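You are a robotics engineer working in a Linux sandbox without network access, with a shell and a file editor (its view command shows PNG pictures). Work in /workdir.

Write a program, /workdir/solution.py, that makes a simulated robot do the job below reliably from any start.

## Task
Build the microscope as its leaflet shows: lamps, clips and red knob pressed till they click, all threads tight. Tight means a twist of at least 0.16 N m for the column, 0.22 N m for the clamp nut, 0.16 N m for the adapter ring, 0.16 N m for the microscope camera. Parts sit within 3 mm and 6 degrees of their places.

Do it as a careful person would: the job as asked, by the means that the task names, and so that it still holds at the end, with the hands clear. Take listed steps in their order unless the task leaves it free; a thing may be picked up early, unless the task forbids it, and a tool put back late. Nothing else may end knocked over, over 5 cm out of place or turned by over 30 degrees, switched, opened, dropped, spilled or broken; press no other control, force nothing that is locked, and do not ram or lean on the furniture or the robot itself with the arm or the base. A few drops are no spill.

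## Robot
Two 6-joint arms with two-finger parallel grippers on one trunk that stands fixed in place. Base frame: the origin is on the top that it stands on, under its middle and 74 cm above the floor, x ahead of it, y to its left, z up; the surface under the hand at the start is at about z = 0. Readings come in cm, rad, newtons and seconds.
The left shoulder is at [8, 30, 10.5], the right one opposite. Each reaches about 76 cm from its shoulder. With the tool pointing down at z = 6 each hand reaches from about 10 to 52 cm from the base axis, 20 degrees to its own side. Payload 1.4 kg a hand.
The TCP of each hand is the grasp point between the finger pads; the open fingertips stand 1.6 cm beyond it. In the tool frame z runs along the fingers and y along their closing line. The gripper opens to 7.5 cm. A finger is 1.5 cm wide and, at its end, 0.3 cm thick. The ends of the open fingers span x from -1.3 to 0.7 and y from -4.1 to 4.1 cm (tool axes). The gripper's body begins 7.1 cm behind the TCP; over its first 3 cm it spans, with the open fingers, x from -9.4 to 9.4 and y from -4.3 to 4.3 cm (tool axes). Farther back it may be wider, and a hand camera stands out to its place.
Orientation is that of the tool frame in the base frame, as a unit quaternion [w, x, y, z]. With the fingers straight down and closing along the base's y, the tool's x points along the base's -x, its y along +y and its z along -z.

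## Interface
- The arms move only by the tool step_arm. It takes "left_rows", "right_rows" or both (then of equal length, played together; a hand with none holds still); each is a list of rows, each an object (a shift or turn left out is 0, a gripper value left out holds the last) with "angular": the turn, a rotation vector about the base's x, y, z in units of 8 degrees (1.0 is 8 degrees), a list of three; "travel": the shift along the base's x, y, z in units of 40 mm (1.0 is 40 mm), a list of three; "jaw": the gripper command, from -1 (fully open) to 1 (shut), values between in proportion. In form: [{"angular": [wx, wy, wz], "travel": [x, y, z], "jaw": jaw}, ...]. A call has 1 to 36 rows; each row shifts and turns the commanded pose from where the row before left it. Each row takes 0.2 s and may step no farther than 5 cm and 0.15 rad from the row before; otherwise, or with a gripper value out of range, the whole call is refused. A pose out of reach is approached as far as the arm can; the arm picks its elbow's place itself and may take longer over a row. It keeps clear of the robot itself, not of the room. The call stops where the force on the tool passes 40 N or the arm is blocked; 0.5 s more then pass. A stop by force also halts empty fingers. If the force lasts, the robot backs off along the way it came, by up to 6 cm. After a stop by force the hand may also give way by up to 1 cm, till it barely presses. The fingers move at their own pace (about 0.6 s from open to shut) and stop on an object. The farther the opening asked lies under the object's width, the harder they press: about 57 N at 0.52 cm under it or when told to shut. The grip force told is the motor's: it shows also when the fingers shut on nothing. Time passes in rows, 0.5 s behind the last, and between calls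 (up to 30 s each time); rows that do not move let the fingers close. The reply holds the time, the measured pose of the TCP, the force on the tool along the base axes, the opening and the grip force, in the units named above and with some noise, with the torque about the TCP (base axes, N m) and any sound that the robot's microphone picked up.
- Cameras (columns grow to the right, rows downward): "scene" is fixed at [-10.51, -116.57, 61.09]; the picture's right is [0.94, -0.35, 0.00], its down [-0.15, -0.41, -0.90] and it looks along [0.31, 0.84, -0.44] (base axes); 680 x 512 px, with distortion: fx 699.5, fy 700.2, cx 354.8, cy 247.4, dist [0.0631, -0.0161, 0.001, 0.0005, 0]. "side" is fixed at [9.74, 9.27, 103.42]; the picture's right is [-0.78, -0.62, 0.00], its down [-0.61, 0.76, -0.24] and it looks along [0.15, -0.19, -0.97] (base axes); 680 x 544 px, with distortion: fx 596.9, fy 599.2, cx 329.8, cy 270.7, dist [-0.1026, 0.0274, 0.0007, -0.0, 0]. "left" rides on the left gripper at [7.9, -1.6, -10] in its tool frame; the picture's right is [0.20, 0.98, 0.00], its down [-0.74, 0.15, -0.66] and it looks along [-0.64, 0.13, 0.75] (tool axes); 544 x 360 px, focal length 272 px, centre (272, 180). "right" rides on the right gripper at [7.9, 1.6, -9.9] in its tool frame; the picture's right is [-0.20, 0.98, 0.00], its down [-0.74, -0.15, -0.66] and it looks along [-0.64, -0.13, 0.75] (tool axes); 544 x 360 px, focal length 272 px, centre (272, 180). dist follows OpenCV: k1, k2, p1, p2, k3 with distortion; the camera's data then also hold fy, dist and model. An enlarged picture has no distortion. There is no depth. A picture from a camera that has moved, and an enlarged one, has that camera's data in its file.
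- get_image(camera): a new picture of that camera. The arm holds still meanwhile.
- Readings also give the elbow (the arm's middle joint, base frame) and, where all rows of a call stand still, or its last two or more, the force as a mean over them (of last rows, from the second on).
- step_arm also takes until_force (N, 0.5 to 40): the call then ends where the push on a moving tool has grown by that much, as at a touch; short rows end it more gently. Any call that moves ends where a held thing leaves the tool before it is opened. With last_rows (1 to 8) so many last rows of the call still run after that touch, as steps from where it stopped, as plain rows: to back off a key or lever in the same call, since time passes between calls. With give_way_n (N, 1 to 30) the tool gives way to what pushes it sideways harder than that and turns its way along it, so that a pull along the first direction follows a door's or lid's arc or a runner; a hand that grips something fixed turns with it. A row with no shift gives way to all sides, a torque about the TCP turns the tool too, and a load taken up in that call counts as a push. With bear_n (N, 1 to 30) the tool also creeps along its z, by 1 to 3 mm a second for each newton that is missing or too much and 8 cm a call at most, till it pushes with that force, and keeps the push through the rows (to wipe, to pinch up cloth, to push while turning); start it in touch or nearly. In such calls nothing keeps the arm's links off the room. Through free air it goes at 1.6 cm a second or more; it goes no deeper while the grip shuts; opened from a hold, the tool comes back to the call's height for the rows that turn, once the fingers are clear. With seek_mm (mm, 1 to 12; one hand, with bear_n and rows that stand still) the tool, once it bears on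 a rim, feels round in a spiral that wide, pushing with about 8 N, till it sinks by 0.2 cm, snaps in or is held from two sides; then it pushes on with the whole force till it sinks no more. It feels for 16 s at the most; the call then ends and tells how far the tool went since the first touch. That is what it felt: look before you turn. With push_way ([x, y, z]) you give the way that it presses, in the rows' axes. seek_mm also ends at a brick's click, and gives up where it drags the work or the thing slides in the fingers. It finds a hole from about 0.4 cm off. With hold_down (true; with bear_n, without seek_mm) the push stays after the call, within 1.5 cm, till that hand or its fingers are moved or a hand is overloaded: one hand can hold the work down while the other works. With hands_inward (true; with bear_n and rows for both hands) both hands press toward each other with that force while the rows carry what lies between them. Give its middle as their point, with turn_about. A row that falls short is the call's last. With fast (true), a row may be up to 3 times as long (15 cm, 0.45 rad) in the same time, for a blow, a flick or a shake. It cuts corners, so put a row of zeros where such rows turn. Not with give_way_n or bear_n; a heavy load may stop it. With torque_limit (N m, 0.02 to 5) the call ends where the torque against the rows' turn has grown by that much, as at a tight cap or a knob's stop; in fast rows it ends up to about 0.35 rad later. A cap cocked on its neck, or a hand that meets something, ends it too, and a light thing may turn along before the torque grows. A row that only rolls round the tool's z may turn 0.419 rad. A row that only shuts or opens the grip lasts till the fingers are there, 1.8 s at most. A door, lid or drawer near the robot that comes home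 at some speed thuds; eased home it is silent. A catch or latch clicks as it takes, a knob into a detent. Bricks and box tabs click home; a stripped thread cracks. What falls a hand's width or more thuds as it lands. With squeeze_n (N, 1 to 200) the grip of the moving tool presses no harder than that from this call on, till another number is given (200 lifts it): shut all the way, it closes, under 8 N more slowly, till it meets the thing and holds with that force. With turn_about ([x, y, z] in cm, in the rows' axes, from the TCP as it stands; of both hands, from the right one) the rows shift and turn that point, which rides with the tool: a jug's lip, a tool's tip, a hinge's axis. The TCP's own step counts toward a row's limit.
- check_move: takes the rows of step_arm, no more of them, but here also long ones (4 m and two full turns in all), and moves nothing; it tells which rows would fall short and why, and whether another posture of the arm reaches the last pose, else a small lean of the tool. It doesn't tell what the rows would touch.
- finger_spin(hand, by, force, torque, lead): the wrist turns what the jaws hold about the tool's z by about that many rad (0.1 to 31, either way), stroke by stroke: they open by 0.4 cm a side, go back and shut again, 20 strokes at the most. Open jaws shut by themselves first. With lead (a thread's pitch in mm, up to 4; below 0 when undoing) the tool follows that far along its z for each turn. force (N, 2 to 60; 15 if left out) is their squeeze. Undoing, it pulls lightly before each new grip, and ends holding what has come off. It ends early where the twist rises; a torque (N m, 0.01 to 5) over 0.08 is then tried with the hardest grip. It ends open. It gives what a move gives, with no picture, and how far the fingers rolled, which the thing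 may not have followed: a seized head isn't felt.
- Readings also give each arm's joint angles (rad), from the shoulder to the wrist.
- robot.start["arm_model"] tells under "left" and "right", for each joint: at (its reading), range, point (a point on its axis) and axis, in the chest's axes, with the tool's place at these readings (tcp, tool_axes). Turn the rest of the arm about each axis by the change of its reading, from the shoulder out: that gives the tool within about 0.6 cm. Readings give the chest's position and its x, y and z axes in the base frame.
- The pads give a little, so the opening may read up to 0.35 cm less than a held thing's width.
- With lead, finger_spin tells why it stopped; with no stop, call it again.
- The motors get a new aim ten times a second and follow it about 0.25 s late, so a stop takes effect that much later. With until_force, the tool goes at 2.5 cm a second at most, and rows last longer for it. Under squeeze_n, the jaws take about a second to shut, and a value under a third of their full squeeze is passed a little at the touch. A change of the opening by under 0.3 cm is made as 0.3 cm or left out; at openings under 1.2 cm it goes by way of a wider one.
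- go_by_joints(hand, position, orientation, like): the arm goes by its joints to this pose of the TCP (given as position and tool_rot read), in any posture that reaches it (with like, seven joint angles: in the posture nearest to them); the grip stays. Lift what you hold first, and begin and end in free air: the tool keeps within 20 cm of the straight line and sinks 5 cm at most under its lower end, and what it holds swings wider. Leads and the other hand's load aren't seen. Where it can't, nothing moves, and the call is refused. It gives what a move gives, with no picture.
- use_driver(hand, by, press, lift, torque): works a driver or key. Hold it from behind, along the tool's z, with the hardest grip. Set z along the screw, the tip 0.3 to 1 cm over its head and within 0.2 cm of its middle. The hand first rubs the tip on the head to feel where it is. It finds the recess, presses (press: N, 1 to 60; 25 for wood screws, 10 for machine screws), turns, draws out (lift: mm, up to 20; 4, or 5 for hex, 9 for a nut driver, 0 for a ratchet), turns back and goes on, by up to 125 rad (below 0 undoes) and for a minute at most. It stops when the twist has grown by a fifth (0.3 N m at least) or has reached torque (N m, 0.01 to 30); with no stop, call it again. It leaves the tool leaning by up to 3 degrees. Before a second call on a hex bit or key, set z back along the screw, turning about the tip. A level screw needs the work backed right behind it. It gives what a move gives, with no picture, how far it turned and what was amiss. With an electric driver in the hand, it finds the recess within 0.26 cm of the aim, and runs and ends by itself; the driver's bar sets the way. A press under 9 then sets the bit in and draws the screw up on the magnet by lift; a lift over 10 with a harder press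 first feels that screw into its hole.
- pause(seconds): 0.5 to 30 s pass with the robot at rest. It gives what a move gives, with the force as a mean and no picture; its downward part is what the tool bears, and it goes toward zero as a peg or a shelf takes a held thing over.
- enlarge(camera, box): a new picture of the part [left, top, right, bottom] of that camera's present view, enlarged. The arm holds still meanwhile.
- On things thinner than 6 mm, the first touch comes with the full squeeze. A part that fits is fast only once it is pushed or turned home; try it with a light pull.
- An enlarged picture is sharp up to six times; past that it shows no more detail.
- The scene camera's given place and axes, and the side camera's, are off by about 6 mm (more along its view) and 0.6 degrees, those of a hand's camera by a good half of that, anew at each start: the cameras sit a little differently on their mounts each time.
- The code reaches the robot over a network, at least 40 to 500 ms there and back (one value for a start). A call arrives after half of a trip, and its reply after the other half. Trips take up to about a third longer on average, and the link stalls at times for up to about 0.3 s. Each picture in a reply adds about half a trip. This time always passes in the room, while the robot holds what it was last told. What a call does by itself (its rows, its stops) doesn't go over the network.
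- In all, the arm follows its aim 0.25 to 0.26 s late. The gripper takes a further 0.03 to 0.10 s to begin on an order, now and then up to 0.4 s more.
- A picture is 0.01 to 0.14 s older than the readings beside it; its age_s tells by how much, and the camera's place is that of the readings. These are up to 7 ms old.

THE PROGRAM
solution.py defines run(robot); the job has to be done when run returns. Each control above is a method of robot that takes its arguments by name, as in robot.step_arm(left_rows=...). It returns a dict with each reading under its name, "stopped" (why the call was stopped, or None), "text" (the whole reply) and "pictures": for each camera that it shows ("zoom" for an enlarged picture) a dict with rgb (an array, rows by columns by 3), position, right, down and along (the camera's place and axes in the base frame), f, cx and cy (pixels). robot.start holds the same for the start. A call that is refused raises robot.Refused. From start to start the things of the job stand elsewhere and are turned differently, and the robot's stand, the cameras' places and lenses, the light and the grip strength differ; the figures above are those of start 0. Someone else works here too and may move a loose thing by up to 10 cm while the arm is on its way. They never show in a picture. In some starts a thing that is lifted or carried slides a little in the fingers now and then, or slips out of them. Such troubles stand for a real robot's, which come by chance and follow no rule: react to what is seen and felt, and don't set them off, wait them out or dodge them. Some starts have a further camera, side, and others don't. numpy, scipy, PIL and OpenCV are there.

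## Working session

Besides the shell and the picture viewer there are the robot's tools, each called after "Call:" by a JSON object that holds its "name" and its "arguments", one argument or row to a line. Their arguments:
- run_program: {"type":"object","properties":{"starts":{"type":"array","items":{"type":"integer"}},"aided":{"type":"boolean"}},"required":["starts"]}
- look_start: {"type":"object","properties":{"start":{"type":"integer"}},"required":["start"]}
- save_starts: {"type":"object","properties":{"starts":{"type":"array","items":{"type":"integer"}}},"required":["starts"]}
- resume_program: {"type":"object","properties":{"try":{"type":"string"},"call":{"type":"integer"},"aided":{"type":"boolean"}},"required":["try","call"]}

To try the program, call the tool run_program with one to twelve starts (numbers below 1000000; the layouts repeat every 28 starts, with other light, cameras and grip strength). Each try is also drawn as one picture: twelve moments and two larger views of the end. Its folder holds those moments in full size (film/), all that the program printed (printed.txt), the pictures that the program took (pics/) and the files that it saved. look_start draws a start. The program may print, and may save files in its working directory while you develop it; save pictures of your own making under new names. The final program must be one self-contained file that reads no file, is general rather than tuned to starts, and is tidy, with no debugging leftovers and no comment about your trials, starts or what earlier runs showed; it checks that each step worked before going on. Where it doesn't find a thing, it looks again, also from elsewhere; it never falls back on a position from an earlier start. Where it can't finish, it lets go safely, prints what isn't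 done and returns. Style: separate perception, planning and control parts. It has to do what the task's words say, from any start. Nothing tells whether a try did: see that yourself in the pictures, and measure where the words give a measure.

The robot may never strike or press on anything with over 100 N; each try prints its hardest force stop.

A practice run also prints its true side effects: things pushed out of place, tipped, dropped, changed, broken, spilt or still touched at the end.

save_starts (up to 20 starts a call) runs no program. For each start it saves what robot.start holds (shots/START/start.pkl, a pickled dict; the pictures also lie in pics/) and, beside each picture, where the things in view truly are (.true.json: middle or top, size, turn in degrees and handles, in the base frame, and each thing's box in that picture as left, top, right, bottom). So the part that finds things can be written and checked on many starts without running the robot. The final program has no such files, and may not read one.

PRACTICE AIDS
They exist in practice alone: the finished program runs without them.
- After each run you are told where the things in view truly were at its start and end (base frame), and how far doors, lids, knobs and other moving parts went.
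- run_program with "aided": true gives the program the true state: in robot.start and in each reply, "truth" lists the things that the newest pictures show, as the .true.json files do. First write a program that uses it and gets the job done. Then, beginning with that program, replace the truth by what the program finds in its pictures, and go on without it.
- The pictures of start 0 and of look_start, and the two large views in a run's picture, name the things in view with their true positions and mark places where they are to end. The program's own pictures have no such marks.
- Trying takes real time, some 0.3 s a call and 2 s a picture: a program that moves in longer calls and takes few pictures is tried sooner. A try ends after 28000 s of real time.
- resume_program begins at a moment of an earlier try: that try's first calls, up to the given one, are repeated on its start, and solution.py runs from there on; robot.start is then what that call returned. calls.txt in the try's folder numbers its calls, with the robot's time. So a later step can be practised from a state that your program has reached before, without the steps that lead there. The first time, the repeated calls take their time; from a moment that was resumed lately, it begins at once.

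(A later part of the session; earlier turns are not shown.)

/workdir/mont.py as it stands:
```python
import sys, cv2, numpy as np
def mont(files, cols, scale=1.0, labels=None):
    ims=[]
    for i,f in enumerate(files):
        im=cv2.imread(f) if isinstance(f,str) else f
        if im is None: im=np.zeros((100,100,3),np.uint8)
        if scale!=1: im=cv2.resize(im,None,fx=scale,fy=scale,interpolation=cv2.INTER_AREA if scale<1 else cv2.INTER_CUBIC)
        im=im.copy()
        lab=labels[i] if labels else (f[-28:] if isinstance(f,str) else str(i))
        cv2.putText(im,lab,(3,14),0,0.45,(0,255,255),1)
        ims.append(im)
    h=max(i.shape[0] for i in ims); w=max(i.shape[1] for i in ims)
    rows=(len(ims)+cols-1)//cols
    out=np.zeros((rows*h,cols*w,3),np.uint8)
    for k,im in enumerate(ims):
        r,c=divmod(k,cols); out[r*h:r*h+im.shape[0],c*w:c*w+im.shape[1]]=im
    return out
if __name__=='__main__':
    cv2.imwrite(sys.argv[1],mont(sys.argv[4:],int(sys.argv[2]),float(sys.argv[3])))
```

```bash
cd /workdir; d=$(ls -d runs/* | tail -1); cut -c1-3500 $d/printed.txt | grep -v -e '^right_' -e '^chest'; cat $d/calls.txt; ls $d/pics
```

```text
['Refused', 'start']
dict_keys(['stopped', 'text', 'time', 'left_position', 'left_tool_rot', 'left_ft_force', 'left_ft_torque', 'left_finger_gap', 'left_finger_force', 'left_joint angles', 'left_elbow', 'right_position', 'right_tool_rot', 'right_ft_force', 'right_ft_torque', 'right_finger_gap', 'right_finger_force', 'right_joint angles', 'right_elbow', 'chest position', 'chest axes', 'truth', 'pictures', 'arm_model'])
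/workdir/runs/004_start2
[{"name": "microscope base", "centre": [33.8, -8.3, 2.0], "size": [16.0, 22.0, 4.0], "yaw": -91.0, "tilt": 0, "foot_top_z": [0.0, 4.0]}, {"name": "stage plate", "centre": [23.2, -37.8, 1.8], "size": [6.0, 6.0, 0.6], "yaw": -107.0, "tilt": 0, "foot_top_z": [1.5, 2.1]}, {"name": "collar", "centre": [22.7, 17.5, 0.6], "size": [3.6, 3.4, 1.2], "yaw": -94.0, "tilt": 0, "foot_top_z": [0.0, 1.2]}, {"name": "lamp bracket", "centre": [31.7, 7.6, 1.0], "size": [6.6, 14.8, 2.0], "yaw": -85.0, "tilt": 0, "foot_top_z": [0.0, 2.0]}, {"name": "ring light", "centre": [43.0, -21.2, 1.1], "size": [5.6, 5.5, 2.2], "yaw": -90.0, "tilt": 0, "foot_top_z": [0.0, 2.2]}, {"name": "spacer tube", "centre": [27.9, 19.0, 2.3], "size": [3.0, 2.9, 4.5], "yaw": -109.0, "tilt": 0, "foot_top_z": [0.0, 4.5]}, {"name": "focus arm", "centre": [27.5, -21.1, 2.0], "size": [5.6, 14.3, 4.0], "yaw": -92.0, "tilt": 0, "foot_top_z": [0.0, 4.0]}, {"name": "screen bracket", "centre": [45.0, 17.7, 0.9], "size": [17.1, 3.2, 1.8], "yaw": -99.0, "tilt": 0, "foot_top_z": [0.0, 1.8]}, {"name": "brass washer", "centre": [27.2, -30.4, 1.7], "size": [3.0, 3.0, 0.3], "yaw": -107.0, "tilt": 0, "foot_top_z": [1.5, 1.8]}, {"name": "zoom lens", "centre": [34.1, 22.5, 4.8], "size": [4.4, 4.4, 9.5], "yaw": -80.0, "tilt": 0, "foot_top_z": [0.0, 9.5]}, {"name": "small monitor", "centre": [37.6, -43.3, 4.4], "size": [11.0, 1.4, 7.2], "yaw": -107.0, "tilt": 0, "foot_top_z": [0.8, 8.0]}, {"name": "stage clip", "centre": [31.0, -40.8, 1.9], "size": [1.1, 4.8, 2.0], "yaw": -107.0, "tilt": 0, "foot_top_z": [0.9, 2.9]}, {"name": "spot lamp", "centre": [33.5, -31.4, 4.4], "size": [1.5, 3.8, 6.8], "yaw": -107.0, "tilt": 3, "foot_top_z": [0.9, 7.9]}, {"name": "stage clip", "centre": [29.7, -45.1, 1.9], "size": [1.1, 4.8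, 2.0], "yaw": -107.0, "tilt": 0, "foot_top_z": [0.9, 2.9]}, {"name": "spot lamp", "centre": [32.1, -35.9, 4.4], "size": [1.5, 3.8, 6.8], "yaw": -107.0, "tilt": 3, "foot_top_z": [0.9, 7.9]}, {"name": "dimmer knob", "centre": [34.0, 16.8, 0.9], "size": [2.2, 2.2, 1.7], "yaw": -95.0, "tilt": 0, "foot_top_z": [0.0, 1.7]}]
dt 0.5106861591339111 ['stopped', 'text', 'time', 'left_position', 'left_tool_rot', 'left_ft_force', 'left_ft_torque', 'left_finger_gap', 'left_finger_force', 'left_joint angles', 'left_elbow', 'right_position', 'right_tool_rot', 'right_ft_force', 'right_ft_torque', 'right_finger_gap', 'right_finger_force', 'right_joint angles', 'right_elbow', "left joints allow a turn about the tool's z of", 'chest position', 'chest axes', 'truth', 'pictures'] [] <class 'dict'>
time: 1.0
left_position: [39.99, 29.58, 12.82]
left_tool_rot: [-0.003, 0.001, 1.0, -0.003]
left_ft_force: [-1.2, 0.0, -1.0]
left_ft_torque: [0.0, -0.04, 0.0]
left_finger_gap: 7.5
left_finger_force: 0.1
left_joint angles: [0.009, 0.449, 0.0, 1.262, 1.438, 1.566, 0.007]
left_elbow: [19.4, 29.9, 34.32]
left joints allow a turn about the tool's z of: [2.094, -2.094]
dt 0.5046660900115967 ['stopped', 'text', 'time', 'left_position', 'left_tool_rot', 'left_ft_force', 'left_ft_torque', 'left_finger_gap', 'left_finger_force', 'left_joint angles', 'left_elbow', 'right_position', 'right_tool_rot', 'right_ft_force', 'right_ft_torque', 'right_finger_gap', 'right_finger_force', 'right_joint angles', 'right_elbow', "left joints allow a turn about the tool's z of", 'chest position', 'chest axes', 'truth', 'pictures'] [] <class 'dict'>
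time: 2.0
left_position: [39.94, 29.64, 14.81]
left_tool_rot: [-0.004, 0.0, 1.0, -0.003]
left_ft_force: [-3.3, 0.3, -1.6]
left_ft_torque: [0.01, -0.05, 0.0]
left_finger_gap: 7.5
left_finger_force: 0.2
left_joint angles: [0.007, 0.459, 0.0, 1.166, 1.524, 1.566, 0.007]
left_elbow: [19.72, 29.91, 34.2]
left joints allow a turn about the tool's z of: [2.094, -2.094]
dt 0.41097474098205566 ['stopped', 'text', 'time', 'left_position', 'left_tool_rot', 'left_ft_force', 'left_ft_torque', 'left_finger_gap', 'left_finger_force', 'left_joint angles', 'left_elbow', 'left hand out of reach, approached as far as the arm can', 'right_position', 'right_tool_rot', 'right_ft_force', 'right_ft_torque', 'right_finger_gap', 'right_finger_force', 'right_joint angles', 'right_elbow', "left joints allow a turn about the tool's z of", 'chest position', 'chest axes', 'truth', 'pictures'] [] <class 'dict'>
time: 2.8
left_position: [40.02, 29.69, 15.01]
left_tool_rot: [-0.002, 0.0, 1.0, -0.003]
left_ft_force: [1.8, 0.0, 0.9]
left_ft_torque: [-0.04, 0.06, 0.01]
left_finger_gap: 7.5
left_finger_force: 0.0
left_joint angles: [0.005, 0.461, 0.0, 1.155, 1.529, 1.566, 0.007]
left_elbow: [19.69, 29.88, 34.1]
left hand out of reach, approached as far as the arm can: row 1 (row 1: joint 4 at its end (1 is at the shoulder); short by 0.9 cm and 0.0 rad)
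left joints allow a turn about the tool's z of: [2.094, -2.094]
dt 0.3461170196533203 taken ['stopped', 'text', 'taken', 'truth', 'pictures']
dt 2.1146414279937744 time: 8.5
left_position: [40.0, 29.68, 14.99]
left_tool_rot: [-0.003, 0.0, 1.0, -0.003]
left_ft_force: [-0.1, 0.1, 0.0]
left_mean force: [-0.72, -0.04, -0.17]
left_ft_torque: [-0.02, 0.02, -0.01]
left_finger_gap: 7.5
left_finger_force: 0.0
left_joint angles: [0.007, 0.463, 0.0, 1.155, 1.529, 1.566, 0.007]
left_elbow: [19.81, 29.9, 34.1]
dt 0.3137037754058838 left hand would fall short: row 1, 2, 3, 4, 5, 6, 7, 8, 9, 10 (row 1: joint 4 at its end (1 is at the shoulder); short by 1.9 cm and 0.0 rad; no clear posture reaches the last pose from here) dict_keys(['stopped', 'text', 'left hand would fall short', 'truth', 'pictures'])
dt 0.29842185974121094 3.60 times; it has an f, cx and cy of its own (360, 544, 3)
1 1.0 s step_arm
2 2.0 s step_arm
3 2.8 s step_arm
4 2.9 s get_image
5 8.5 s pause
6 8.6 s check_move
7 8.7 s enlarge
000_left.json
000_left.png
000_right.json
000_right.png
000_scene.json
000_scene.png
000_side.json
000_side.png
004_left.json
004_left.png
008_zoom.json
008_zoom.png
```

View /workdir/runs/004_start2/film.png

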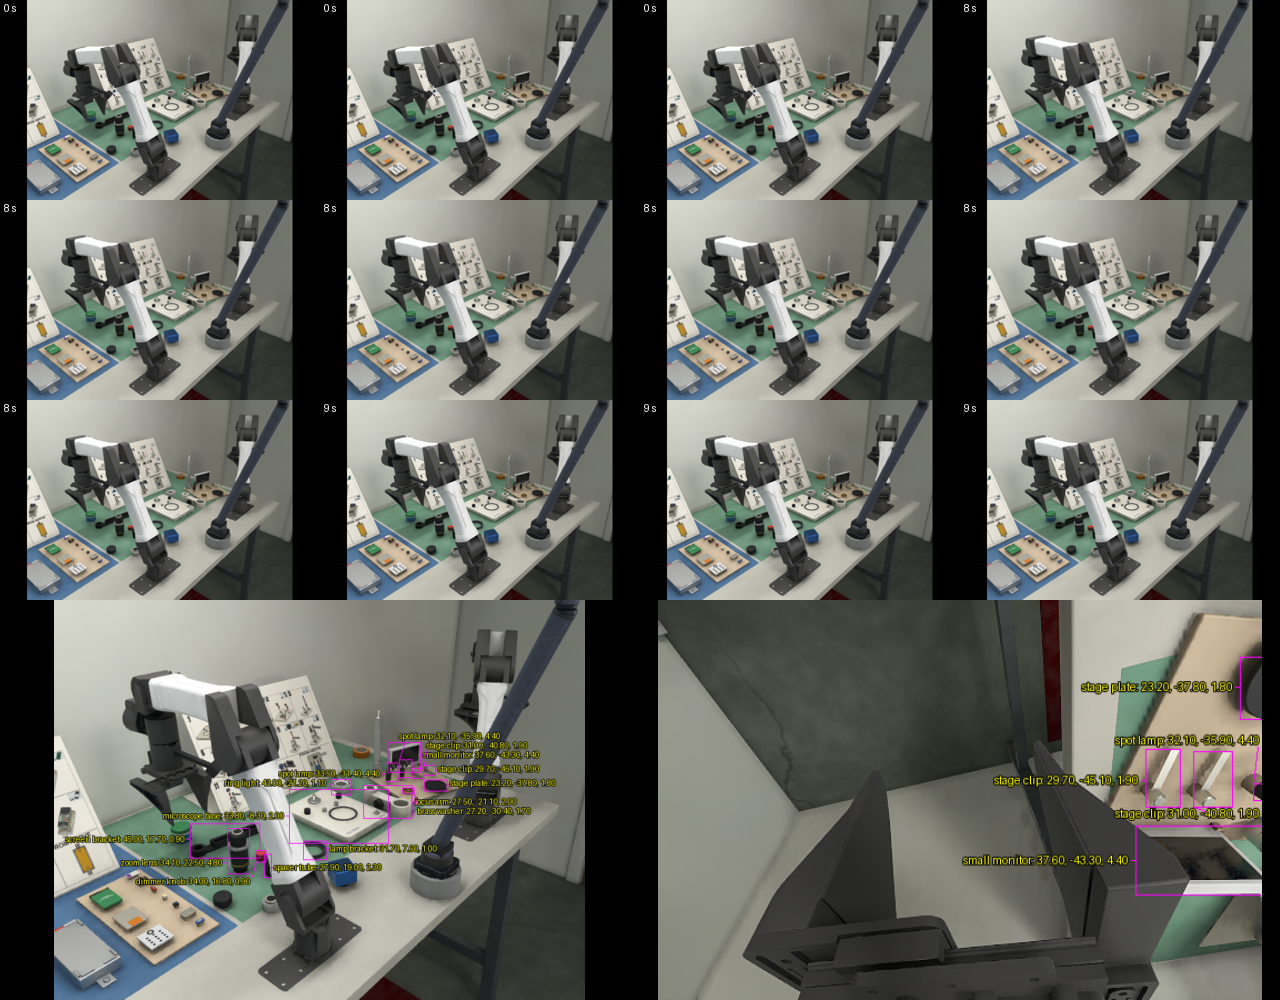

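Call:
{"name": "save_starts", "arguments": {
  "starts": [28,29,30,31,32,33,34,35,36,37,38,39,40,41,42,43,44,45,46,47]
}}

```text
shots/28: start.pkl, pics/000_scene.true.json, pics/000_right.true.json, pics/000_left.true.json, pics/000_side.true.json
shots/29: start.pkl, pics/000_scene.true.json, pics/000_right.true.json, pics/000_left.true.json, pics/000_side.true.json
shots/30: start.pkl, pics/000_scene.true.json, pics/000_right.true.json, pics/000_left.true.json, pics/000_side.true.json
shots/31: start.pkl, pics/000_scene.true.json, pics/000_right.true.json, pics/000_left.true.json, pics/000_side.true.json
shots/32: start.pkl, pics/000_scene.true.json, pics/000_right.true.json, pics/000_left.true.json, pics/000_side.true.json
shots/33: start.pkl, pics/000_scene.true.json, pics/000_right.true.json, pics/000_left.true.json, pics/000_side.true.json
shots/34: start.pkl, pics/000_scene.true.json, pics/000_right.true.json, pics/000_left.true.json, pics/000_side.true.json
shots/35: start.pkl, pics/000_scene.true.json, pics/000_right.true.json, pics/000_left.true.json, pics/000_side.true.json
shots/36: start.pkl, pics/000_scene.true.json, pics/000_right.true.json, pics/000_left.true.json, pics/000_side.true.json
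shots/37: start.pkl, pics/000_scene.true.json, pics/000_right.true.json, pics/000_left.true.json, pics/000_side.true.json
shots/38: start.pkl, pics/000_scene.true.json, pics/000_right.true.json, pics/000_left.true.json, pics/000_side.true.json
shots/39: start.pkl, pics/000_scene.true.json, pics/000_right.true.json, pics/000_left.true.json, pics/000_side.true.json
shots/40: start.pkl, pics/000_scene.true.json, pics/000_right.true.json, pics/000_left.true.json, pics/000_side.true.json
shots/41: start.pkl, pics/000_scene.true.json, pics/000_right.true.json, pics/000_left.true.json, pics/000_side.true.json
shots/42: start.pkl, pics/000_scene.true.json, pics/000_right.true.json, pics/000_left.true.json, pics/000_side.true.json
shots/43: start.pkl, pics/000_scene.true.json, pics/000_right.true.json, pics/000_left.true.json, pics/000_side.true.json
shots/44: start.pkl, pics/000_scene.true.json, pics/000_right.true.json, pics/000_left.true.json, pics/000_side.true.json
shots/45: start.pkl, pics/000_scene.true.json, pics/000_right.true.json, pics/000_left.true.json, pics/000_side.true.json
shots/46: start.pkl, pics/000_scene.true.json, pics/000_right.true.json, pics/000_left.true.json, pics/000_side.true.json
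shots/47: start.pkl, pics/000_scene.true.json, pics/000_right.true.json, pics/000_left.true.json, pics/000_side.true.json
```

```bash
cd /workdir; cat > t_kin.py <<'E'
import pickle, numpy as np
from scipy.spatial.transform import Rotation as R
np.set_printoptions(suppress=True,precision=3,linewidth=200)
for i in [0,1,2,19,26,28,29,30]:
    s=pickle.load(open(f'shots/{i}/start.pkl','rb'))
    print(i,s['pictures']['side']['position'],s['pictures']['scene']['position'],s['chest position'])
    for h in ['left','right']:
        m=s['arm_model'][h]
        q=np.array(m['at']); q0=np.array([0,0,0,np.pi/2,np.pi/2,np.pi/2,0])
        P=np.array(m['point'],float); A=np.array(m['axis'],float); tcp=np.array(m['tcp']); T=np.array(m['tool_axes']).T
        for j in range(7):
            if j==2: continue
            r=R.from_rotvec(A[j]/np.linalg.norm(A[j])*(q0[j]-q[j])).as_matrix()
            for k in range(j+1,7):
                P[k]=P[j]+r@(P[k]-P[j]); A[k]=r@A[k]
            tcp=P[j]+r@(tcp-P[j]); T=r@T
        print(h,P[3],P[4],P[5],P[6],tcp,T.ravel())
        qq=s[h+'_tool_rot']; Rt=R.from_quat([*qq[1:],qq[0]]).as_matrix(); p=s['pictures'][h]
        if i<2: print('  cam',Rt.T@(p['position']-s[h+'_position']),Rt.T@p['right'],Rt.T@p['down'],Rt.T@p['along'])
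E
python3 t_kin.py
```

```text
0 [  9.74   9.27 103.42] [ -10.51 -116.57   61.09] [0.01, 0.0, 10.52]
left [ 7.995 30.002 26.406] [32.5   30.003 32.4  ] [36.444 29.999 25.   ] [32.497 30.005 21.468] [28.092 30.005  8.366] [-1. -0. -0. -0.  1.  0.  0. -0. -1.]
  cam [  7.966  -1.675 -10.068] [0.203 0.979 0.001] [-0.738  0.154 -0.657] [-0.644  0.133  0.754]
right [  7.995 -29.998  26.4  ] [ 32.497 -30.001  32.401] [ 36.45  -30.003  25.005] [ 32.497 -29.999  21.479] [ 28.098 -30.005   8.371] [-1. -0.  0. -0.  1. -0. -0. -0. -1.]
  cam [ 8.05   1.51  -9.919] [-0.203  0.979  0.   ] [-0.738 -0.152 -0.658] [-0.644 -0.133  0.753]
1 [ -0.69   8.37 106.23] [  48.79 -100.64   52.21] [0.02, -0.01, 10.49]
left [ 7.998 29.994 26.403] [32.5   30.    32.406] [36.451 29.996 25.003] [32.503 30.    21.474] [28.097 29.994  8.367] [-1. -0. -0. -0.  1. -0.  0. -0. -1.]
  cam [  7.851  -1.651 -10.026] [ 0.202  0.979 -0.001] [-0.738  0.152 -0.658] [-0.644  0.134  0.753]
right [  7.995 -29.996  26.4  ] [ 32.498 -29.996  32.398] [ 36.449 -29.996  25.003] [ 32.499 -30.004  21.476] [ 28.101 -30.002   8.371] [-1. -0. -0. -0.  1. -0.  0.  0. -1.]
  cam [ 7.725  1.636 -9.932] [-0.203  0.979 -0.001] [-0.739 -0.154 -0.655] [-0.642 -0.133  0.755]
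2 [ -0.56 -10.4  108.97] [-44.75  83.18  67.1 ] [-0.0, 0.0, 10.5]
left [ 7.999 29.998 26.404] [32.498 30.003 32.406] [36.445 30.001 25.001] [32.495 30.002 21.474] [28.102 29.995  8.37 ] [-1. -0.  0. -0.  1. -0. -0. -0. -1.]
right [  7.996 -30.001  26.404] [ 32.494 -29.998  32.402] [ 36.448 -30.002  25.004] [ 32.499 -29.996  21.472] [ 28.09  -29.993   8.375] [-1.  0. -0.  0.  1.  0.  0. -0. -1.]
19 [-12.63  51.45 118.13] [ 44.39 -98.09  41.02] [-0.0, -0.0, 10.52]
left [ 7.996 29.999 26.406] [32.493 29.996 32.404] [36.447 30.001 25.004] [32.499 30.    21.471] [28.098 30.005  8.377] [-1.  0.  0. -0.  1. -0. -0. -0. -1.]
right [  8.003 -29.997  26.4  ] [ 32.499 -29.992  32.403] [ 36.45  -29.998  25.007] [ 32.5   -30.004  21.479] [ 28.101 -29.999   8.37 ] [-1. -0.  0. -0.  1. -0. -0.  0. -1.]
26 [ 11.59   3.65 103.2 ] [ 34.13 -91.43  41.11] [-0.01, -0.0, 10.5]
left [ 8.003 29.993 26.408] [32.5   30.001 32.405] [36.451 30.006 25.008] [32.5   30.001 21.474] [28.104 30.     8.374] [-1.  0.  0. -0.  1. -0. -0. -0. -1.]
right [  8.002 -29.999  26.406] [ 32.498 -29.997  32.406] [ 36.444 -29.994  24.999] [ 32.499 -29.999  21.469] [ 28.096 -29.996   8.369] [-1. -0. -0.  0.  1.  0.  0.  0. -1.]
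28 [  4.85  11.38 101.88] [-56.06 -85.19  66.23] [-0.01, 0.02, 10.49]
left [ 7.999 30.    26.401] [32.502 29.997 32.41 ] [36.447 30.002 25.01 ] [32.5   30.    21.478] [28.098 30.006  8.375] [-1.  0.  0.  0.  1.  0. -0.  0. -1.]
right [  7.995 -29.998  26.4  ] [ 32.497 -30.001  32.401] [ 36.451 -30.003  25.006] [ 32.499 -29.999  21.479] [ 28.102 -30.005   8.371] [-1. -0.  0. -0.  1. -0. -0. -0. -1.]
29 [-10.49 -15.28 142.73] [ -59.96 -101.87   55.89] [0.01, -0.01, 10.5]
left [ 7.995 29.993 26.399] [32.497 29.999 32.399] [36.446 29.996 25.006] [32.497 30.    21.468] [28.099 29.997  8.372] [-1.  0. -0.  0.  1.  0.  0.  0. -1.]
right [  7.994 -29.999  26.407] [ 32.503 -29.995  32.408] [ 36.446 -30.004  25.011] [ 32.498 -29.999  21.475] [ 28.101 -29.994   8.373] [-1. -0.  0.  0.  1.  0. -0.  0. -1.]
30 [  6.3  -23.51 110.16] [-50.58  85.08  51.89] [0.0, 0.0, 10.52]
left [ 7.999 29.999 26.408] [32.498 29.994 32.41 ] [36.445 30.002 25.006] [32.495 30.003 21.479] [28.092 29.997  8.374] [-1.  0.  0.  0.  1. -0. -0. -0. -1.]
right [  8.    -29.996  26.408] [ 32.496 -30.002  32.406] [ 36.451 -30.006  25.008] [ 32.503 -30.     21.476] [ 28.096 -29.991   8.377] [-1.  0.  0.  0.  1.  0. -0.  0. -1.]
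```

```bash
cd /workdir; df -h . | tail -1; mkdir -p src dev
cat > src/a_geometry.py <<'E'
import numpy as np
import cv2
from scipy.spatial.transform import Rotation

# =====================================================================================
# Geometry.  Lengths in cm, angles in rad; a pose is a 4 x 4 matrix.
# =====================================================================================

EX, EY, EZ = np.eye(3)
DEG = np.pi / 180


def unit(v):
    v = np.asarray(v, float)
    return v / (np.linalg.norm(v, axis=-1, keepdims=True) + 1e-12)


def rot(v):
    """Rotation matrix of a rotation vector."""
    return cv2.Rodrigues(np.asarray(v, float).reshape(3, 1))[0]


def rotvec(m):
    return Rotation.from_matrix(m[:3, :3]).as_rotvec()


def pose(position=(0, 0, 0), turn=None):
    t = np.eye(4)
    t[:3, 3] = position
    if turn is not None:
        t[:3, :3] = turn
    return t


def upright(x, y, z=0.0, yaw=0.0):
    return pose((x, y, z), rot(EZ * yaw))


def inv(t):
    return pose(-t[:3, :3].T @ t[:3, 3], t[:3, :3].T)


def apply(t, points):
    return np.asarray(points, float) @ t[:3, :3].T + t[:3, 3]


def shifted(t, by):
    return pose(t[:3, 3] + by, t[:3, :3])


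def turned(t, turn, about):
    """The pose t after a turn (rotation vector) about a point."""
    r = rot(turn)
    return pose(about + r @ (t[:3, 3] - about), r @ t[:3, :3])


def blend(a, b, s):
    return pose(a[:3, 3] + s * (b[:3, 3] - a[:3, 3]),
                rot(s * rotvec(b[:3, :3] @ a[:3, :3].T)) @ a[:3, :3])


def gap(a, b):
    """Distance and angle between two poses."""
    return np.linalg.norm(a[:3, 3] - b[:3, 3]), np.linalg.norm(rotvec(a[:3, :3] @ b[:3, :3].T))


def yaw_of(t):
    return np.arctan2(t[1, 0], t[0, 0])


def tilt_of(t):
    return np.arccos(np.clip(t[2, 2], -1, 1))


def wrap(a, period=2 * np.pi):
    return (a + period / 2) % period - period / 2


def tool_turn(heading, lean=0.0, roll=0.0):
    """Tool axes with the fingers down, leaning toward the heading, the camera on the near side."""
    return rot(EZ * heading) @ rot(EY * (np.pi - lean)) @ rot(EZ * roll)


# =====================================================================================
# Arm kinematics.  Joints: base, shoulder, elbow, wrist pitch, wrist yaw, wrist roll.
# =====================================================================================

SIDE = {"left": 1.0, "right": -1.0}
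JOINT_LOW = np.array([-2.583, -1.536, 0.035, -1.536, 0.035, -2.059])
JOINT_HIGH = np.array([3.019, 2.059, 3.054, 1.536, 3.107, 2.059])
SHOULDER_OUT, SHOULDER_UP, UPPER_ARM, WRIST_LINK = 2.0, 10.5, 26.4, 7.4
FOREARM, FOREARM_BEND = np.hypot(24.5, 6.0), np.arctan2(6.0, 24.5)
TCP_FROM_WRIST = np.array([4.4, 0.0, 16.63])


def arm_foot(hand):
    return np.array([6.0, 30.0 * SIDE[hand], 0.0])


def chain(hand, q):
    """Tool pose, and a point on each joint's axis and the axis itself."""
    s = -SIDE[hand]
    plane = rot(EZ * s * q[0])
    out, across = plane[:, 0], plane[:, 1]

    def along(angle):
        return out * np.sin(angle) + EZ * np.cos(angle)

    shoulder = arm_foot(hand) + SHOULDER_OUT * out + SHOULDER_UP * EZ
    elbow = shoulder + UPPER_ARM * along(q[1])
    wrist = elbow + FOREARM * along(q[1] + q[2] - FOREARM_BEND)
    pitch = q[1] + q[2] + q[3]
    knuckle = wrist + WRIST_LINK * along(pitch)
    r5 = plane @ rot(EY * pitch) @ rot(EX * s * (q[4] - np.pi / 2))
    r6 = r5 @ rot(EZ * s * q[5])
    points = np.array([arm_foot(hand), shoulder, elbow, wrist, knuckle, knuckle])
    axes = np.array([s * EZ, across, across, across, s * r5[:, 0], s * r5[:, 2]])
    return pose(knuckle + r6 @ TCP_FROM_WRIST, r6), points, axes


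def joints_for(hand, tool):
    """Joint angles for a tool pose, or None where the arm is too short."""
    s = -SIDE[hand]
    r = tool[:3, :3]
    knuckle = tool[:3, 3] - r @ TCP_FROM_WRIST - arm_foot(hand)
    heading = np.arctan2(knuckle[1], knuckle[0])
    m = rot(-EZ * heading) @ r
    pitch = np.arctan2(m[0, 2], m[2, 2]) % (2 * np.pi)
    swing = -np.arcsin(np.clip(m[1, 2], -1, 1))
    roll = np.arctan2(m[1, 0], m[1, 1])
    out = np.hypot(knuckle[0], knuckle[1]) - SHOULDER_OUT - WRIST_LINK * np.sin(pitch)
    up = knuckle[2] - SHOULDER_UP - WRIST_LINK * np.cos(pitch)
    c = (out * out + up * up - UPPER_ARM ** 2 - FOREARM ** 2) / (2 * UPPER_ARM * FOREARM)
    if abs(c) >= 1:
        return None
    bend = np.arccos(c)
    shoulder = np.arctan2(out, up) - np.arctan2(FOREARM * np.sin(bend), UPPER_ARM + FOREARM * c)
    elbow = bend + FOREARM_BEND
    return np.array([s * heading, shoulder, elbow, pitch - shoulder - elbow, np.pi / 2 + s * swing, s * roll])


def joint_room(q):
    """How far the joints are from their ends."""
    return -1.0 if q is None else min((q - JOINT_LOW).min(), (JOINT_HIGH - q).min())
E
cat > dev/rec.py <<'E'
"""dev only: record every call"""
import pickle, time, numpy as np, cv2, os
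class Rec:
    def __init__(s, robot):
        s._r=robot; s.start=robot.start; s.Refused=robot.Refused; s.f=open('rec.pkl','wb'); s.n=0
        os.makedirs('im',exist_ok=True); s._save('start',{},robot.start)
    def _save(s,name,kw,r):
        d=dict(r); d['pictures']={}
        for c,p in r.get('pictures',{}).items():
            p=dict(p); fn=f'im/{s.n:04d}_{c}.jpg'; cv2.imwrite(fn,p.pop('rgb')[:,:,::-1],[cv2.IMWRITE_JPEG_QUALITY,98,cv2.IMWRITE_JPEG_SAMPLING_FACTOR,cv2.IMWRITE_JPEG_SAMPLING_FACTOR_444]); p['file']=fn; d['pictures'][c]=p
        pickle.dump((s.n,name,kw,d),s.f); s.f.flush(); s.n+=1
    def note(s,**kw):
        pickle.dump((s.n,'note',kw,{}),s.f); s.f.flush()
    def __getattr__(s,name):
        f=getattr(s._r,name)
        def g(**kw):
            r=f(**kw); s._save(name,kw,r); return r
        return g
def load(d):
    out=[]
    with open(d+'/rec.pkl','rb') as f:
        while True:
            try: e=pickle.load(f)
            except EOFError: break
            for p in e[3].get('pictures',{}).values(): p['file']=d+'/'+p['file']
            out.append(e)
    return out
def pic(p):
    p=dict(p); p['rgb']=cv2.imread(p['file'])[:,:,::-1].copy(); return p
E
cat > t_kin.py <<'E'
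import pickle, sys
sys.path.insert(0,'src')
from a_geometry import *
np.set_printoptions(suppress=True,precision=3,linewidth=200)
for i in [1,19,26]:
    s=pickle.load(open(f'shots/{i}/start.pkl','rb'))
    for h in ['left','right']:
        m=s['arm_model'][h]; q=np.delete(m['at'],2)
        T,P,A=chain(h,q)
        print(T[:3,3]-m['tcp'],np.abs(T[:3,:3]-np.array(m['tool_axes']).T).max(), np.abs(A-np.delete(m['axis'],2,0)).max(), joints_for(h,T)-q)
rng=np.random.default_rng(0)
for k in range(5):
    q=np.array([0,.4,1.3,1,1.57,0])+rng.uniform(-.5,.5,6)
    print(np.abs(joints_for('left',chain('left',q)[0])-q).max(),np.abs(joints_for('right',chain('right',q)[0])-q).max())
for lean in [0,10,20,30,45,60,75,90]:
    print(lean,[max([z for z in range(0,60) if joint_room(joints_for('right',pose((6+r,-30,z),tool_turn(0,lean*DEG))))>0.06],default=-1) for r in range(15,70,5)],[min([z for z in range(0,60) if joint_room(joints_for('right',pose((6+r,-30,z),tool_turn(0,lean*DEG))))>0.06],default=-1) for r in range(15,70,5)])
E
python3 t_kin.py
```

```text
/dev/vda        252G  1.7G   80G   2% /
[ 0.001  0.006 10.503] 6.741089215397001e-05 6.741089215397001e-05 [-0. -0.  0. -0.  0. -0.]
[ 0.002 -0.002 10.498] 0.0001012527333083997 8.147350777176765e-05 [ 0. -0.  0.  0.  0.  0.]
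[-0.001 -0.005 10.491] 0.00011571954787494444 0.00011044585028055411 [-0.  0.  0. -0.  0. -0.]
[ 0.003  0.    10.498] 0.00016223405831600202 0.00016223405831600202 [ 0.  0. -0.  0.  0.  0.]
[-0.007 -0.001 10.497] 4.9738975871204284e-05 9.71247387173569e-05 [ 0. -0.  0. -0.  0.  0.]
[ 0.001 -0.005 10.501] 0.00011244921993122658 0.00011244921993122658 [ 0. -0.  0. -0.  0. -0.]
2.220446049250313e-16 2.220446049250313e-16
8.881784197001252e-16 8.881784197001252e-16
2.220446049250313e-16 2.220446049250313e-16
4.440892098500626e-16 4.440892098500626e-16
2.220446049250313e-16 2.220446049250313e-16
0 [15, 16, 16, 15, 13, 9, 4, -1, -1, -1, -1] [0, 0, 0, 0, 0, 0, 0, -1, -1, -1, -1]
10 [18, 19, 20, 20, 18, 16, 12, 4, -1, -1, -1] [0, 0, 0, 0, 0, 0, 0, 0, -1, -1, -1]
20 [21, 23, 24, 24, 23, 22, 18, 13, 2, -1, -1] [0, 0, 0, 0, 0, 0, 0, 0, 0, -1, -1]
30 [24, 27, 29, 29, 29, 27, 24, 20, 13, 1, -1] [0, 0, 0, 0, 0, 0, 0, 0, 0, 0, -1]
45 [31, 34, 36, 37, 36, 35, 32, 29, 24, 17, 6] [1, 0, 0, 0, 0, 0, 0, 0, 0, 0, 0]
60 [39, 42, 44, 44, 44, 42, 40, 37, 33, 28, 21] [12, 5, 4, 0, 0, 0, 0, 0, 0, 0, 0]
75 [48, 50, 51, 51, 50, 49, 47, 44, 41, 37, 31] [21, 15, 11, 9, 0, 0, 0, 0, 0, 0, 0]
90 [-1, 57, 57, 57, 56, 55, 54, 51, 48, 44, 39] [-1, 24, 17, 16, 11, 9, 7, 4, 0, 0, 0]
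```

```bash
cd /workdir; cat > dev/simple.py <<'E'
import sys
sys.path.insert(0,'/workdir/src'); sys.path.insert(0,'/workdir/dev')
from a_geometry import *
from rec import *
np.set_printoptions(suppress=True,precision=3,linewidth=200)
def read(r,h):
    q=r[h+'_tool_rot']; return pose(r[h+'_position'],Rotation.from_quat([*q[1:],q[0]]).as_matrix())
def joints(r,h): return np.delete(r[h+'_joint angles'],2)
def rows_between(a,b,step=2.5,turn=0.1):
    d,an=gap(a,b); n=max(1,int(np.ceil(max(d/step,an/turn))))
    w=rotvec(b[:3,:3]@a[:3,:3].T)/n/(8*DEG); t=(b[:3,3]-a[:3,3])/n/4
    return [{'travel':t.tolist(),'angular':w.tolist()} for _ in range(n)]
class M:
    def __init__(s,robot):
        s.r=robot; s.last={h:robot.start for h in SIDE}
    def at(s,h): return read(s.last[h],h)
    def rows(s,h,rows,**kw):
        r=s.r.step_arm(**{h+'_rows':rows},**kw); s.last[h]=r
        if r['stopped']: print('STOP',r['stopped'])
        return r
    def go(s,h,*Ts,**kw):
        rows=[]; a=s.at(h)
        for T in Ts:
            assert joint_room(joints_for(h,T))>0.0,(T,joints_for(h,T))
            rows+=rows_between(a,T); a=T
        while rows: r=s.rows(h,rows[:36],**kw); rows=rows[36:]
        return r
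def err(a,b): return np.r_[a[:3,3]-b[:3,3],rotvec(a[:3,:3]@b[:3,:3].T)/DEG]
E
cat > solution.py <<'E'
import sys
sys.path.insert(0,'/workdir/dev')
from simple import *
def run(robot):
    robot=Rec(robot); m=M(robot); f=open('log.txt','w')
    def P(*a): print(*a,file=f)
    h='left'
    T=pose((38,28,20),tool_turn(0,20*DEG)); m.go(h,shifted(m.at(h),[0,0,3]),T); P('go',err(m.at(h),T))
    T=pose((36,0,18),tool_turn(-0.7,20*DEG)); m.go(h,T); P('go',err(m.at(h),T))
    for k in range(4):
        m.rows(h,[{}]); P('zero',err(m.at(h),T))
    for ax in range(3):
      for sg in (1,-1):
        a=m.at(h); o=[]
        for k in range(8):
            t=[0,0,0]; t[ax]=sg*0.05/4
            m.rows(h,[{'travel':t}]); o.append(err(m.at(h),a)[ax])
        P('small',ax,sg,np.array(o),err(m.at(h),a))
    for k in range(6):
        T=pose(np.array((36,0,16))+np.random.uniform(-2,2,3),tool_turn(-0.7+np.random.uniform(-.1,.1),20*DEG))
        for j in range(4):
            r=m.go(h,T); P('iter',k,j,err(m.at(h),T),r[h+'_ft_force'],r['time'])
    rng=np.random.default_rng(1)
    for k in range(24):
        while True:
            T=pose(np.array((36,-8,14))+rng.uniform(-1,1,3)*[6,8,5],tool_turn(rng.uniform(-1.6,0.4),rng.uniform(-5,40)*DEG,rng.uniform(-.4,.4)))
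            if joint_room(joints_for(h,T))>0.1: break
        m.go(h,T); r=robot.pause(seconds=0.5); m.last[h]=r; robot.get_image(camera=h)
        if k%4==0:
            robot.enlarge(camera='scene',box=[220,130,480,330])
    robot.enlarge(camera='side',box=[270,190,400,330])
E
```

```text
(no output)
```

Call:
{"name": "run_program", "arguments": {
  "starts": [2]
}}

```text
start 2: the program ran to its end; ended at 153 s after 157 calls; force stops 0; side effects: none; picture: runs/006_start2/film.png
truly, at the start (base frame, cm): microscope base middle [33.8, -8.3, 2.0], turned -91.0 degrees; stage plate middle [23.2, -37.8, 1.8], turned -107.0 degrees; collar middle [22.7, 17.5, 0.6], turned -94.0 degrees; lamp bracket middle [31.7, 7.6, 1.0], turned -85.0 degrees; ring light middle [43.0, -21.2, 1.1], turned -90.0 degrees; spacer tube middle [27.9, 19.0, 2.3], turned -109.0 degrees; focus arm middle [27.5, -21.1, 2.0], turned -92.0 degrees; screen bracket middle [45.0, 17.7, 0.9], turned -99.0 degrees; brass washer middle [27.2, -30.4, 1.7], turned -107.0 degrees; zoom lens middle [34.1, 22.5, 4.8], turned -80.0 degrees; small monitor middle [37.6, -43.3, 4.4], turned -107.0 degrees; stage clip middle [31.0, -40.8, 1.9], turned -107.0 degrees; spot lamp middle [33.5, -31.4, 4.4], turned -107.0 degrees; stage clip middle [29.7, -45.1, 1.9], turned -107.0 degrees; spot lamp middle [32.1, -35.9, 4.4], turned -107.0 degrees; dimmer knob middle [34.0, 16.8, 0.9], turned -95.0 degrees
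truly, at the end (base frame, cm): microscope base middle [33.8, -8.3, 2.0], turned -91.0 degrees; stage plate middle [23.2, -37.8, 1.8], turned -107.0 degrees; collar middle [22.7, 17.5, 0.6], turned -94.0 degrees; lamp bracket middle [31.7, 7.6, 1.0], turned -85.0 degrees; ring light middle [43.0, -21.2, 1.1], turned -90.0 degrees; spacer tube middle [27.9, 19.0, 2.3], turned -109.0 degrees; focus arm middle [27.5, -21.1, 2.0], turned -92.0 degrees; screen bracket middle [45.0, 17.7, 0.9], turned -99.0 degrees; brass washer middle [27.2, -30.4, 1.7], turned -107.0 degrees; zoom lens middle [34.1, 22.5, 4.8], turned -80.0 degrees; small monitor middle [37.6, -43.3, 4.4], turned -107.0 degrees; stage clip middle [31.0, -40.8, 1.9], turned -107.0 degrees; spot lamp middle [33.5, -31.4, 4.4], turned -107.0 degrees; stage clip middle [29.7, -45.1, 1.9], turned -107.0 degrees; spot lamp middle [32.1, -35.9, 4.4], turned -107.0 degrees; dimmer knob middle [34.0, 16.8, 0.9], turned -95.0 degrees
```

```bash
cd /workdir; d=$(ls -d runs/* | tail -1); echo $d; cat $d/log.txt; python3 mont.py v/a.png 4 0.85 $(ls $d/im/*left.jpg | head -13| tail -12);  python3 mont.py v/b.png 3 0.9 $(ls $d/im/*zoom.jpg | head -6)
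```

```text
runs/006_start2
go [-0.05  -0.08   0.1   -0.186  0.416 -0.266]
go [ 0.27   0.12   0.08  -0.338 -1.044  0.84 ]
zero [ 0.35   0.09   0.15  -0.443 -1.006  0.821]
zero [ 0.35   0.08   0.15  -0.443 -1.006  0.821]
zero [ 0.35   0.08   0.15  -0.443 -1.006  0.821]
zero [ 0.35   0.08   0.15  -0.443 -1.006  0.821]
small 0 1 [-0.01  0.04  0.1   0.11  0.11  0.11  0.16  0.15] [ 0.15   0.05  -0.09   0.119 -0.065 -0.124]
small 0 -1 [ 0.   -0.11 -0.1  -0.1  -0.15 -0.15 -0.22 -0.26] [-0.26  -0.06  -0.27   0.304  0.392 -0.181]
small 1 1 [0.07 0.07 0.16 0.18 0.29 0.24 0.36 0.45] [-0.15   0.45  -0.11   0.414  0.21   0.145]
small 1 -1 [-0.03 -0.03 -0.04 -0.04 -0.15 -0.15 -0.22 -0.26] [-0.02  -0.26   0.23  -0.42  -0.229 -0.183]
small 2 1 [0.05 0.15 0.15 0.29 0.29 0.3  0.35 0.51] [ 0.08  -0.14   0.51  -0.259 -0.386  0.007]
small 2 -1 [ 0.    0.   -0.25 -0.26 -0.26 -0.24 -0.29 -0.34] [ 0.04   0.04  -0.34   0.221  0.28  -0.   ]
iter 0 0 [-0.118 -0.052 -0.431  0.23   0.55  -0.091] [2.5, -2.8, 1.9] 47.5
iter 0 1 [-0.048 -0.042 -0.131  0.056  0.133 -0.061] [-1.1, 0.5, -1.1] 48.2
iter 0 2 [ 0.062 -0.142  0.219 -0.23  -0.258 -0.092] [-0.4, 0.8, -0.7] 49.0
iter 0 3 [-0.098  0.008 -0.051  0.16   0.09  -0.042] [-3.7, 3.1, -2.6] 50.0
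iter 1 0 [ 0.071  0.144  0.18  -0.422 -0.094  0.016] [-3.8, 4.9, -3.7] 51.0
iter 1 1 [-0.039 -0.026  0.21  -0.47  -0.338 -0.221] [-1.3, 0.8, -0.8] 51.8
iter 1 2 [ 0.111  0.084 -0.02   0.067 -0.012  0.222] [2.8, -3.8, 1.6] 52.7
iter 1 3 [-0.069 -0.106 -0.1    0.376  0.115  0.139] [-0.4, 0.9, 0.3] 53.5
iter 2 0 [-0.135 -0.125 -0.478  0.798  0.343  0.104] [1.2, -1.9, 1.8] 54.5
iter 2 1 [ 0.085  0.005 -0.008  0.137  0.061 -0.252] [4.6, -3.7, 2.1] 55.3
iter 2 2 [ 0.135  0.115 -0.028  0.125  0.087 -0.107] [0.9, -2.7, 0.4] 56.1
iter 2 3 [ 0.025  0.095  0.052 -0.55   0.114  0.276] [0.3, -0.3, 1.1] 56.9
iter 3 0 [-0.115 -0.148  0.548 -0.668 -0.587 -0.125] [-1.1, 2.2, -2.5] 57.9
iter 3 1 [-0.115 -0.088 -0.112  0.109 -0.116 -0.14 ] [3.2, -5.1, 2.3] 58.7
iter 3 2 [-0.015  0.042 -0.162  0.044  0.165  0.078] [-2.7, 2.7, -1.9] 59.5
iter 3 3 [ 0.035  0.002  0.138 -0.054 -0.061  0.162] [0.0, 0.3, -0.2] 60.3
iter 4 0 [ 0.039  0.176  0.13   0.461 -0.133 -0.112] [4.0, -3.6, 2.3] 61.2
iter 4 1 [ 0.089  0.036  0.05   0.106 -0.005  0.045] [-0.3, -0.3, -0.3] 62.0
iter 4 2 [ 0.039  0.006 -0.12   0.169  0.113 -0.03 ] [0.7, -1.2, -0.2] 62.8
iter 4 3 [-0.041  0.016 -0.3    0.101  0.258 -0.056] [2.1, -1.7, 0.6] 63.6
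iter 5 0 [-0.054 -0.018 -0.07  -0.131  0.147  0.166] [-3.6, 4.3, -2.1] 64.3
iter 5 1 [ 0.086  0.052  0.03  -0.4    0.117  0.242] [-0.4, 0.8, -0.5] 65.1
iter 5 2 [-0.024 -0.188  0.26  -0.389 -0.166 -0.352] [-0.8, 0.3, -0.6] 65.9
iter 5 3 [-0.004 -0.138  0.22  -0.123 -0.374 -0.182] [0.0, 0.4, 0.7] 66.7
```

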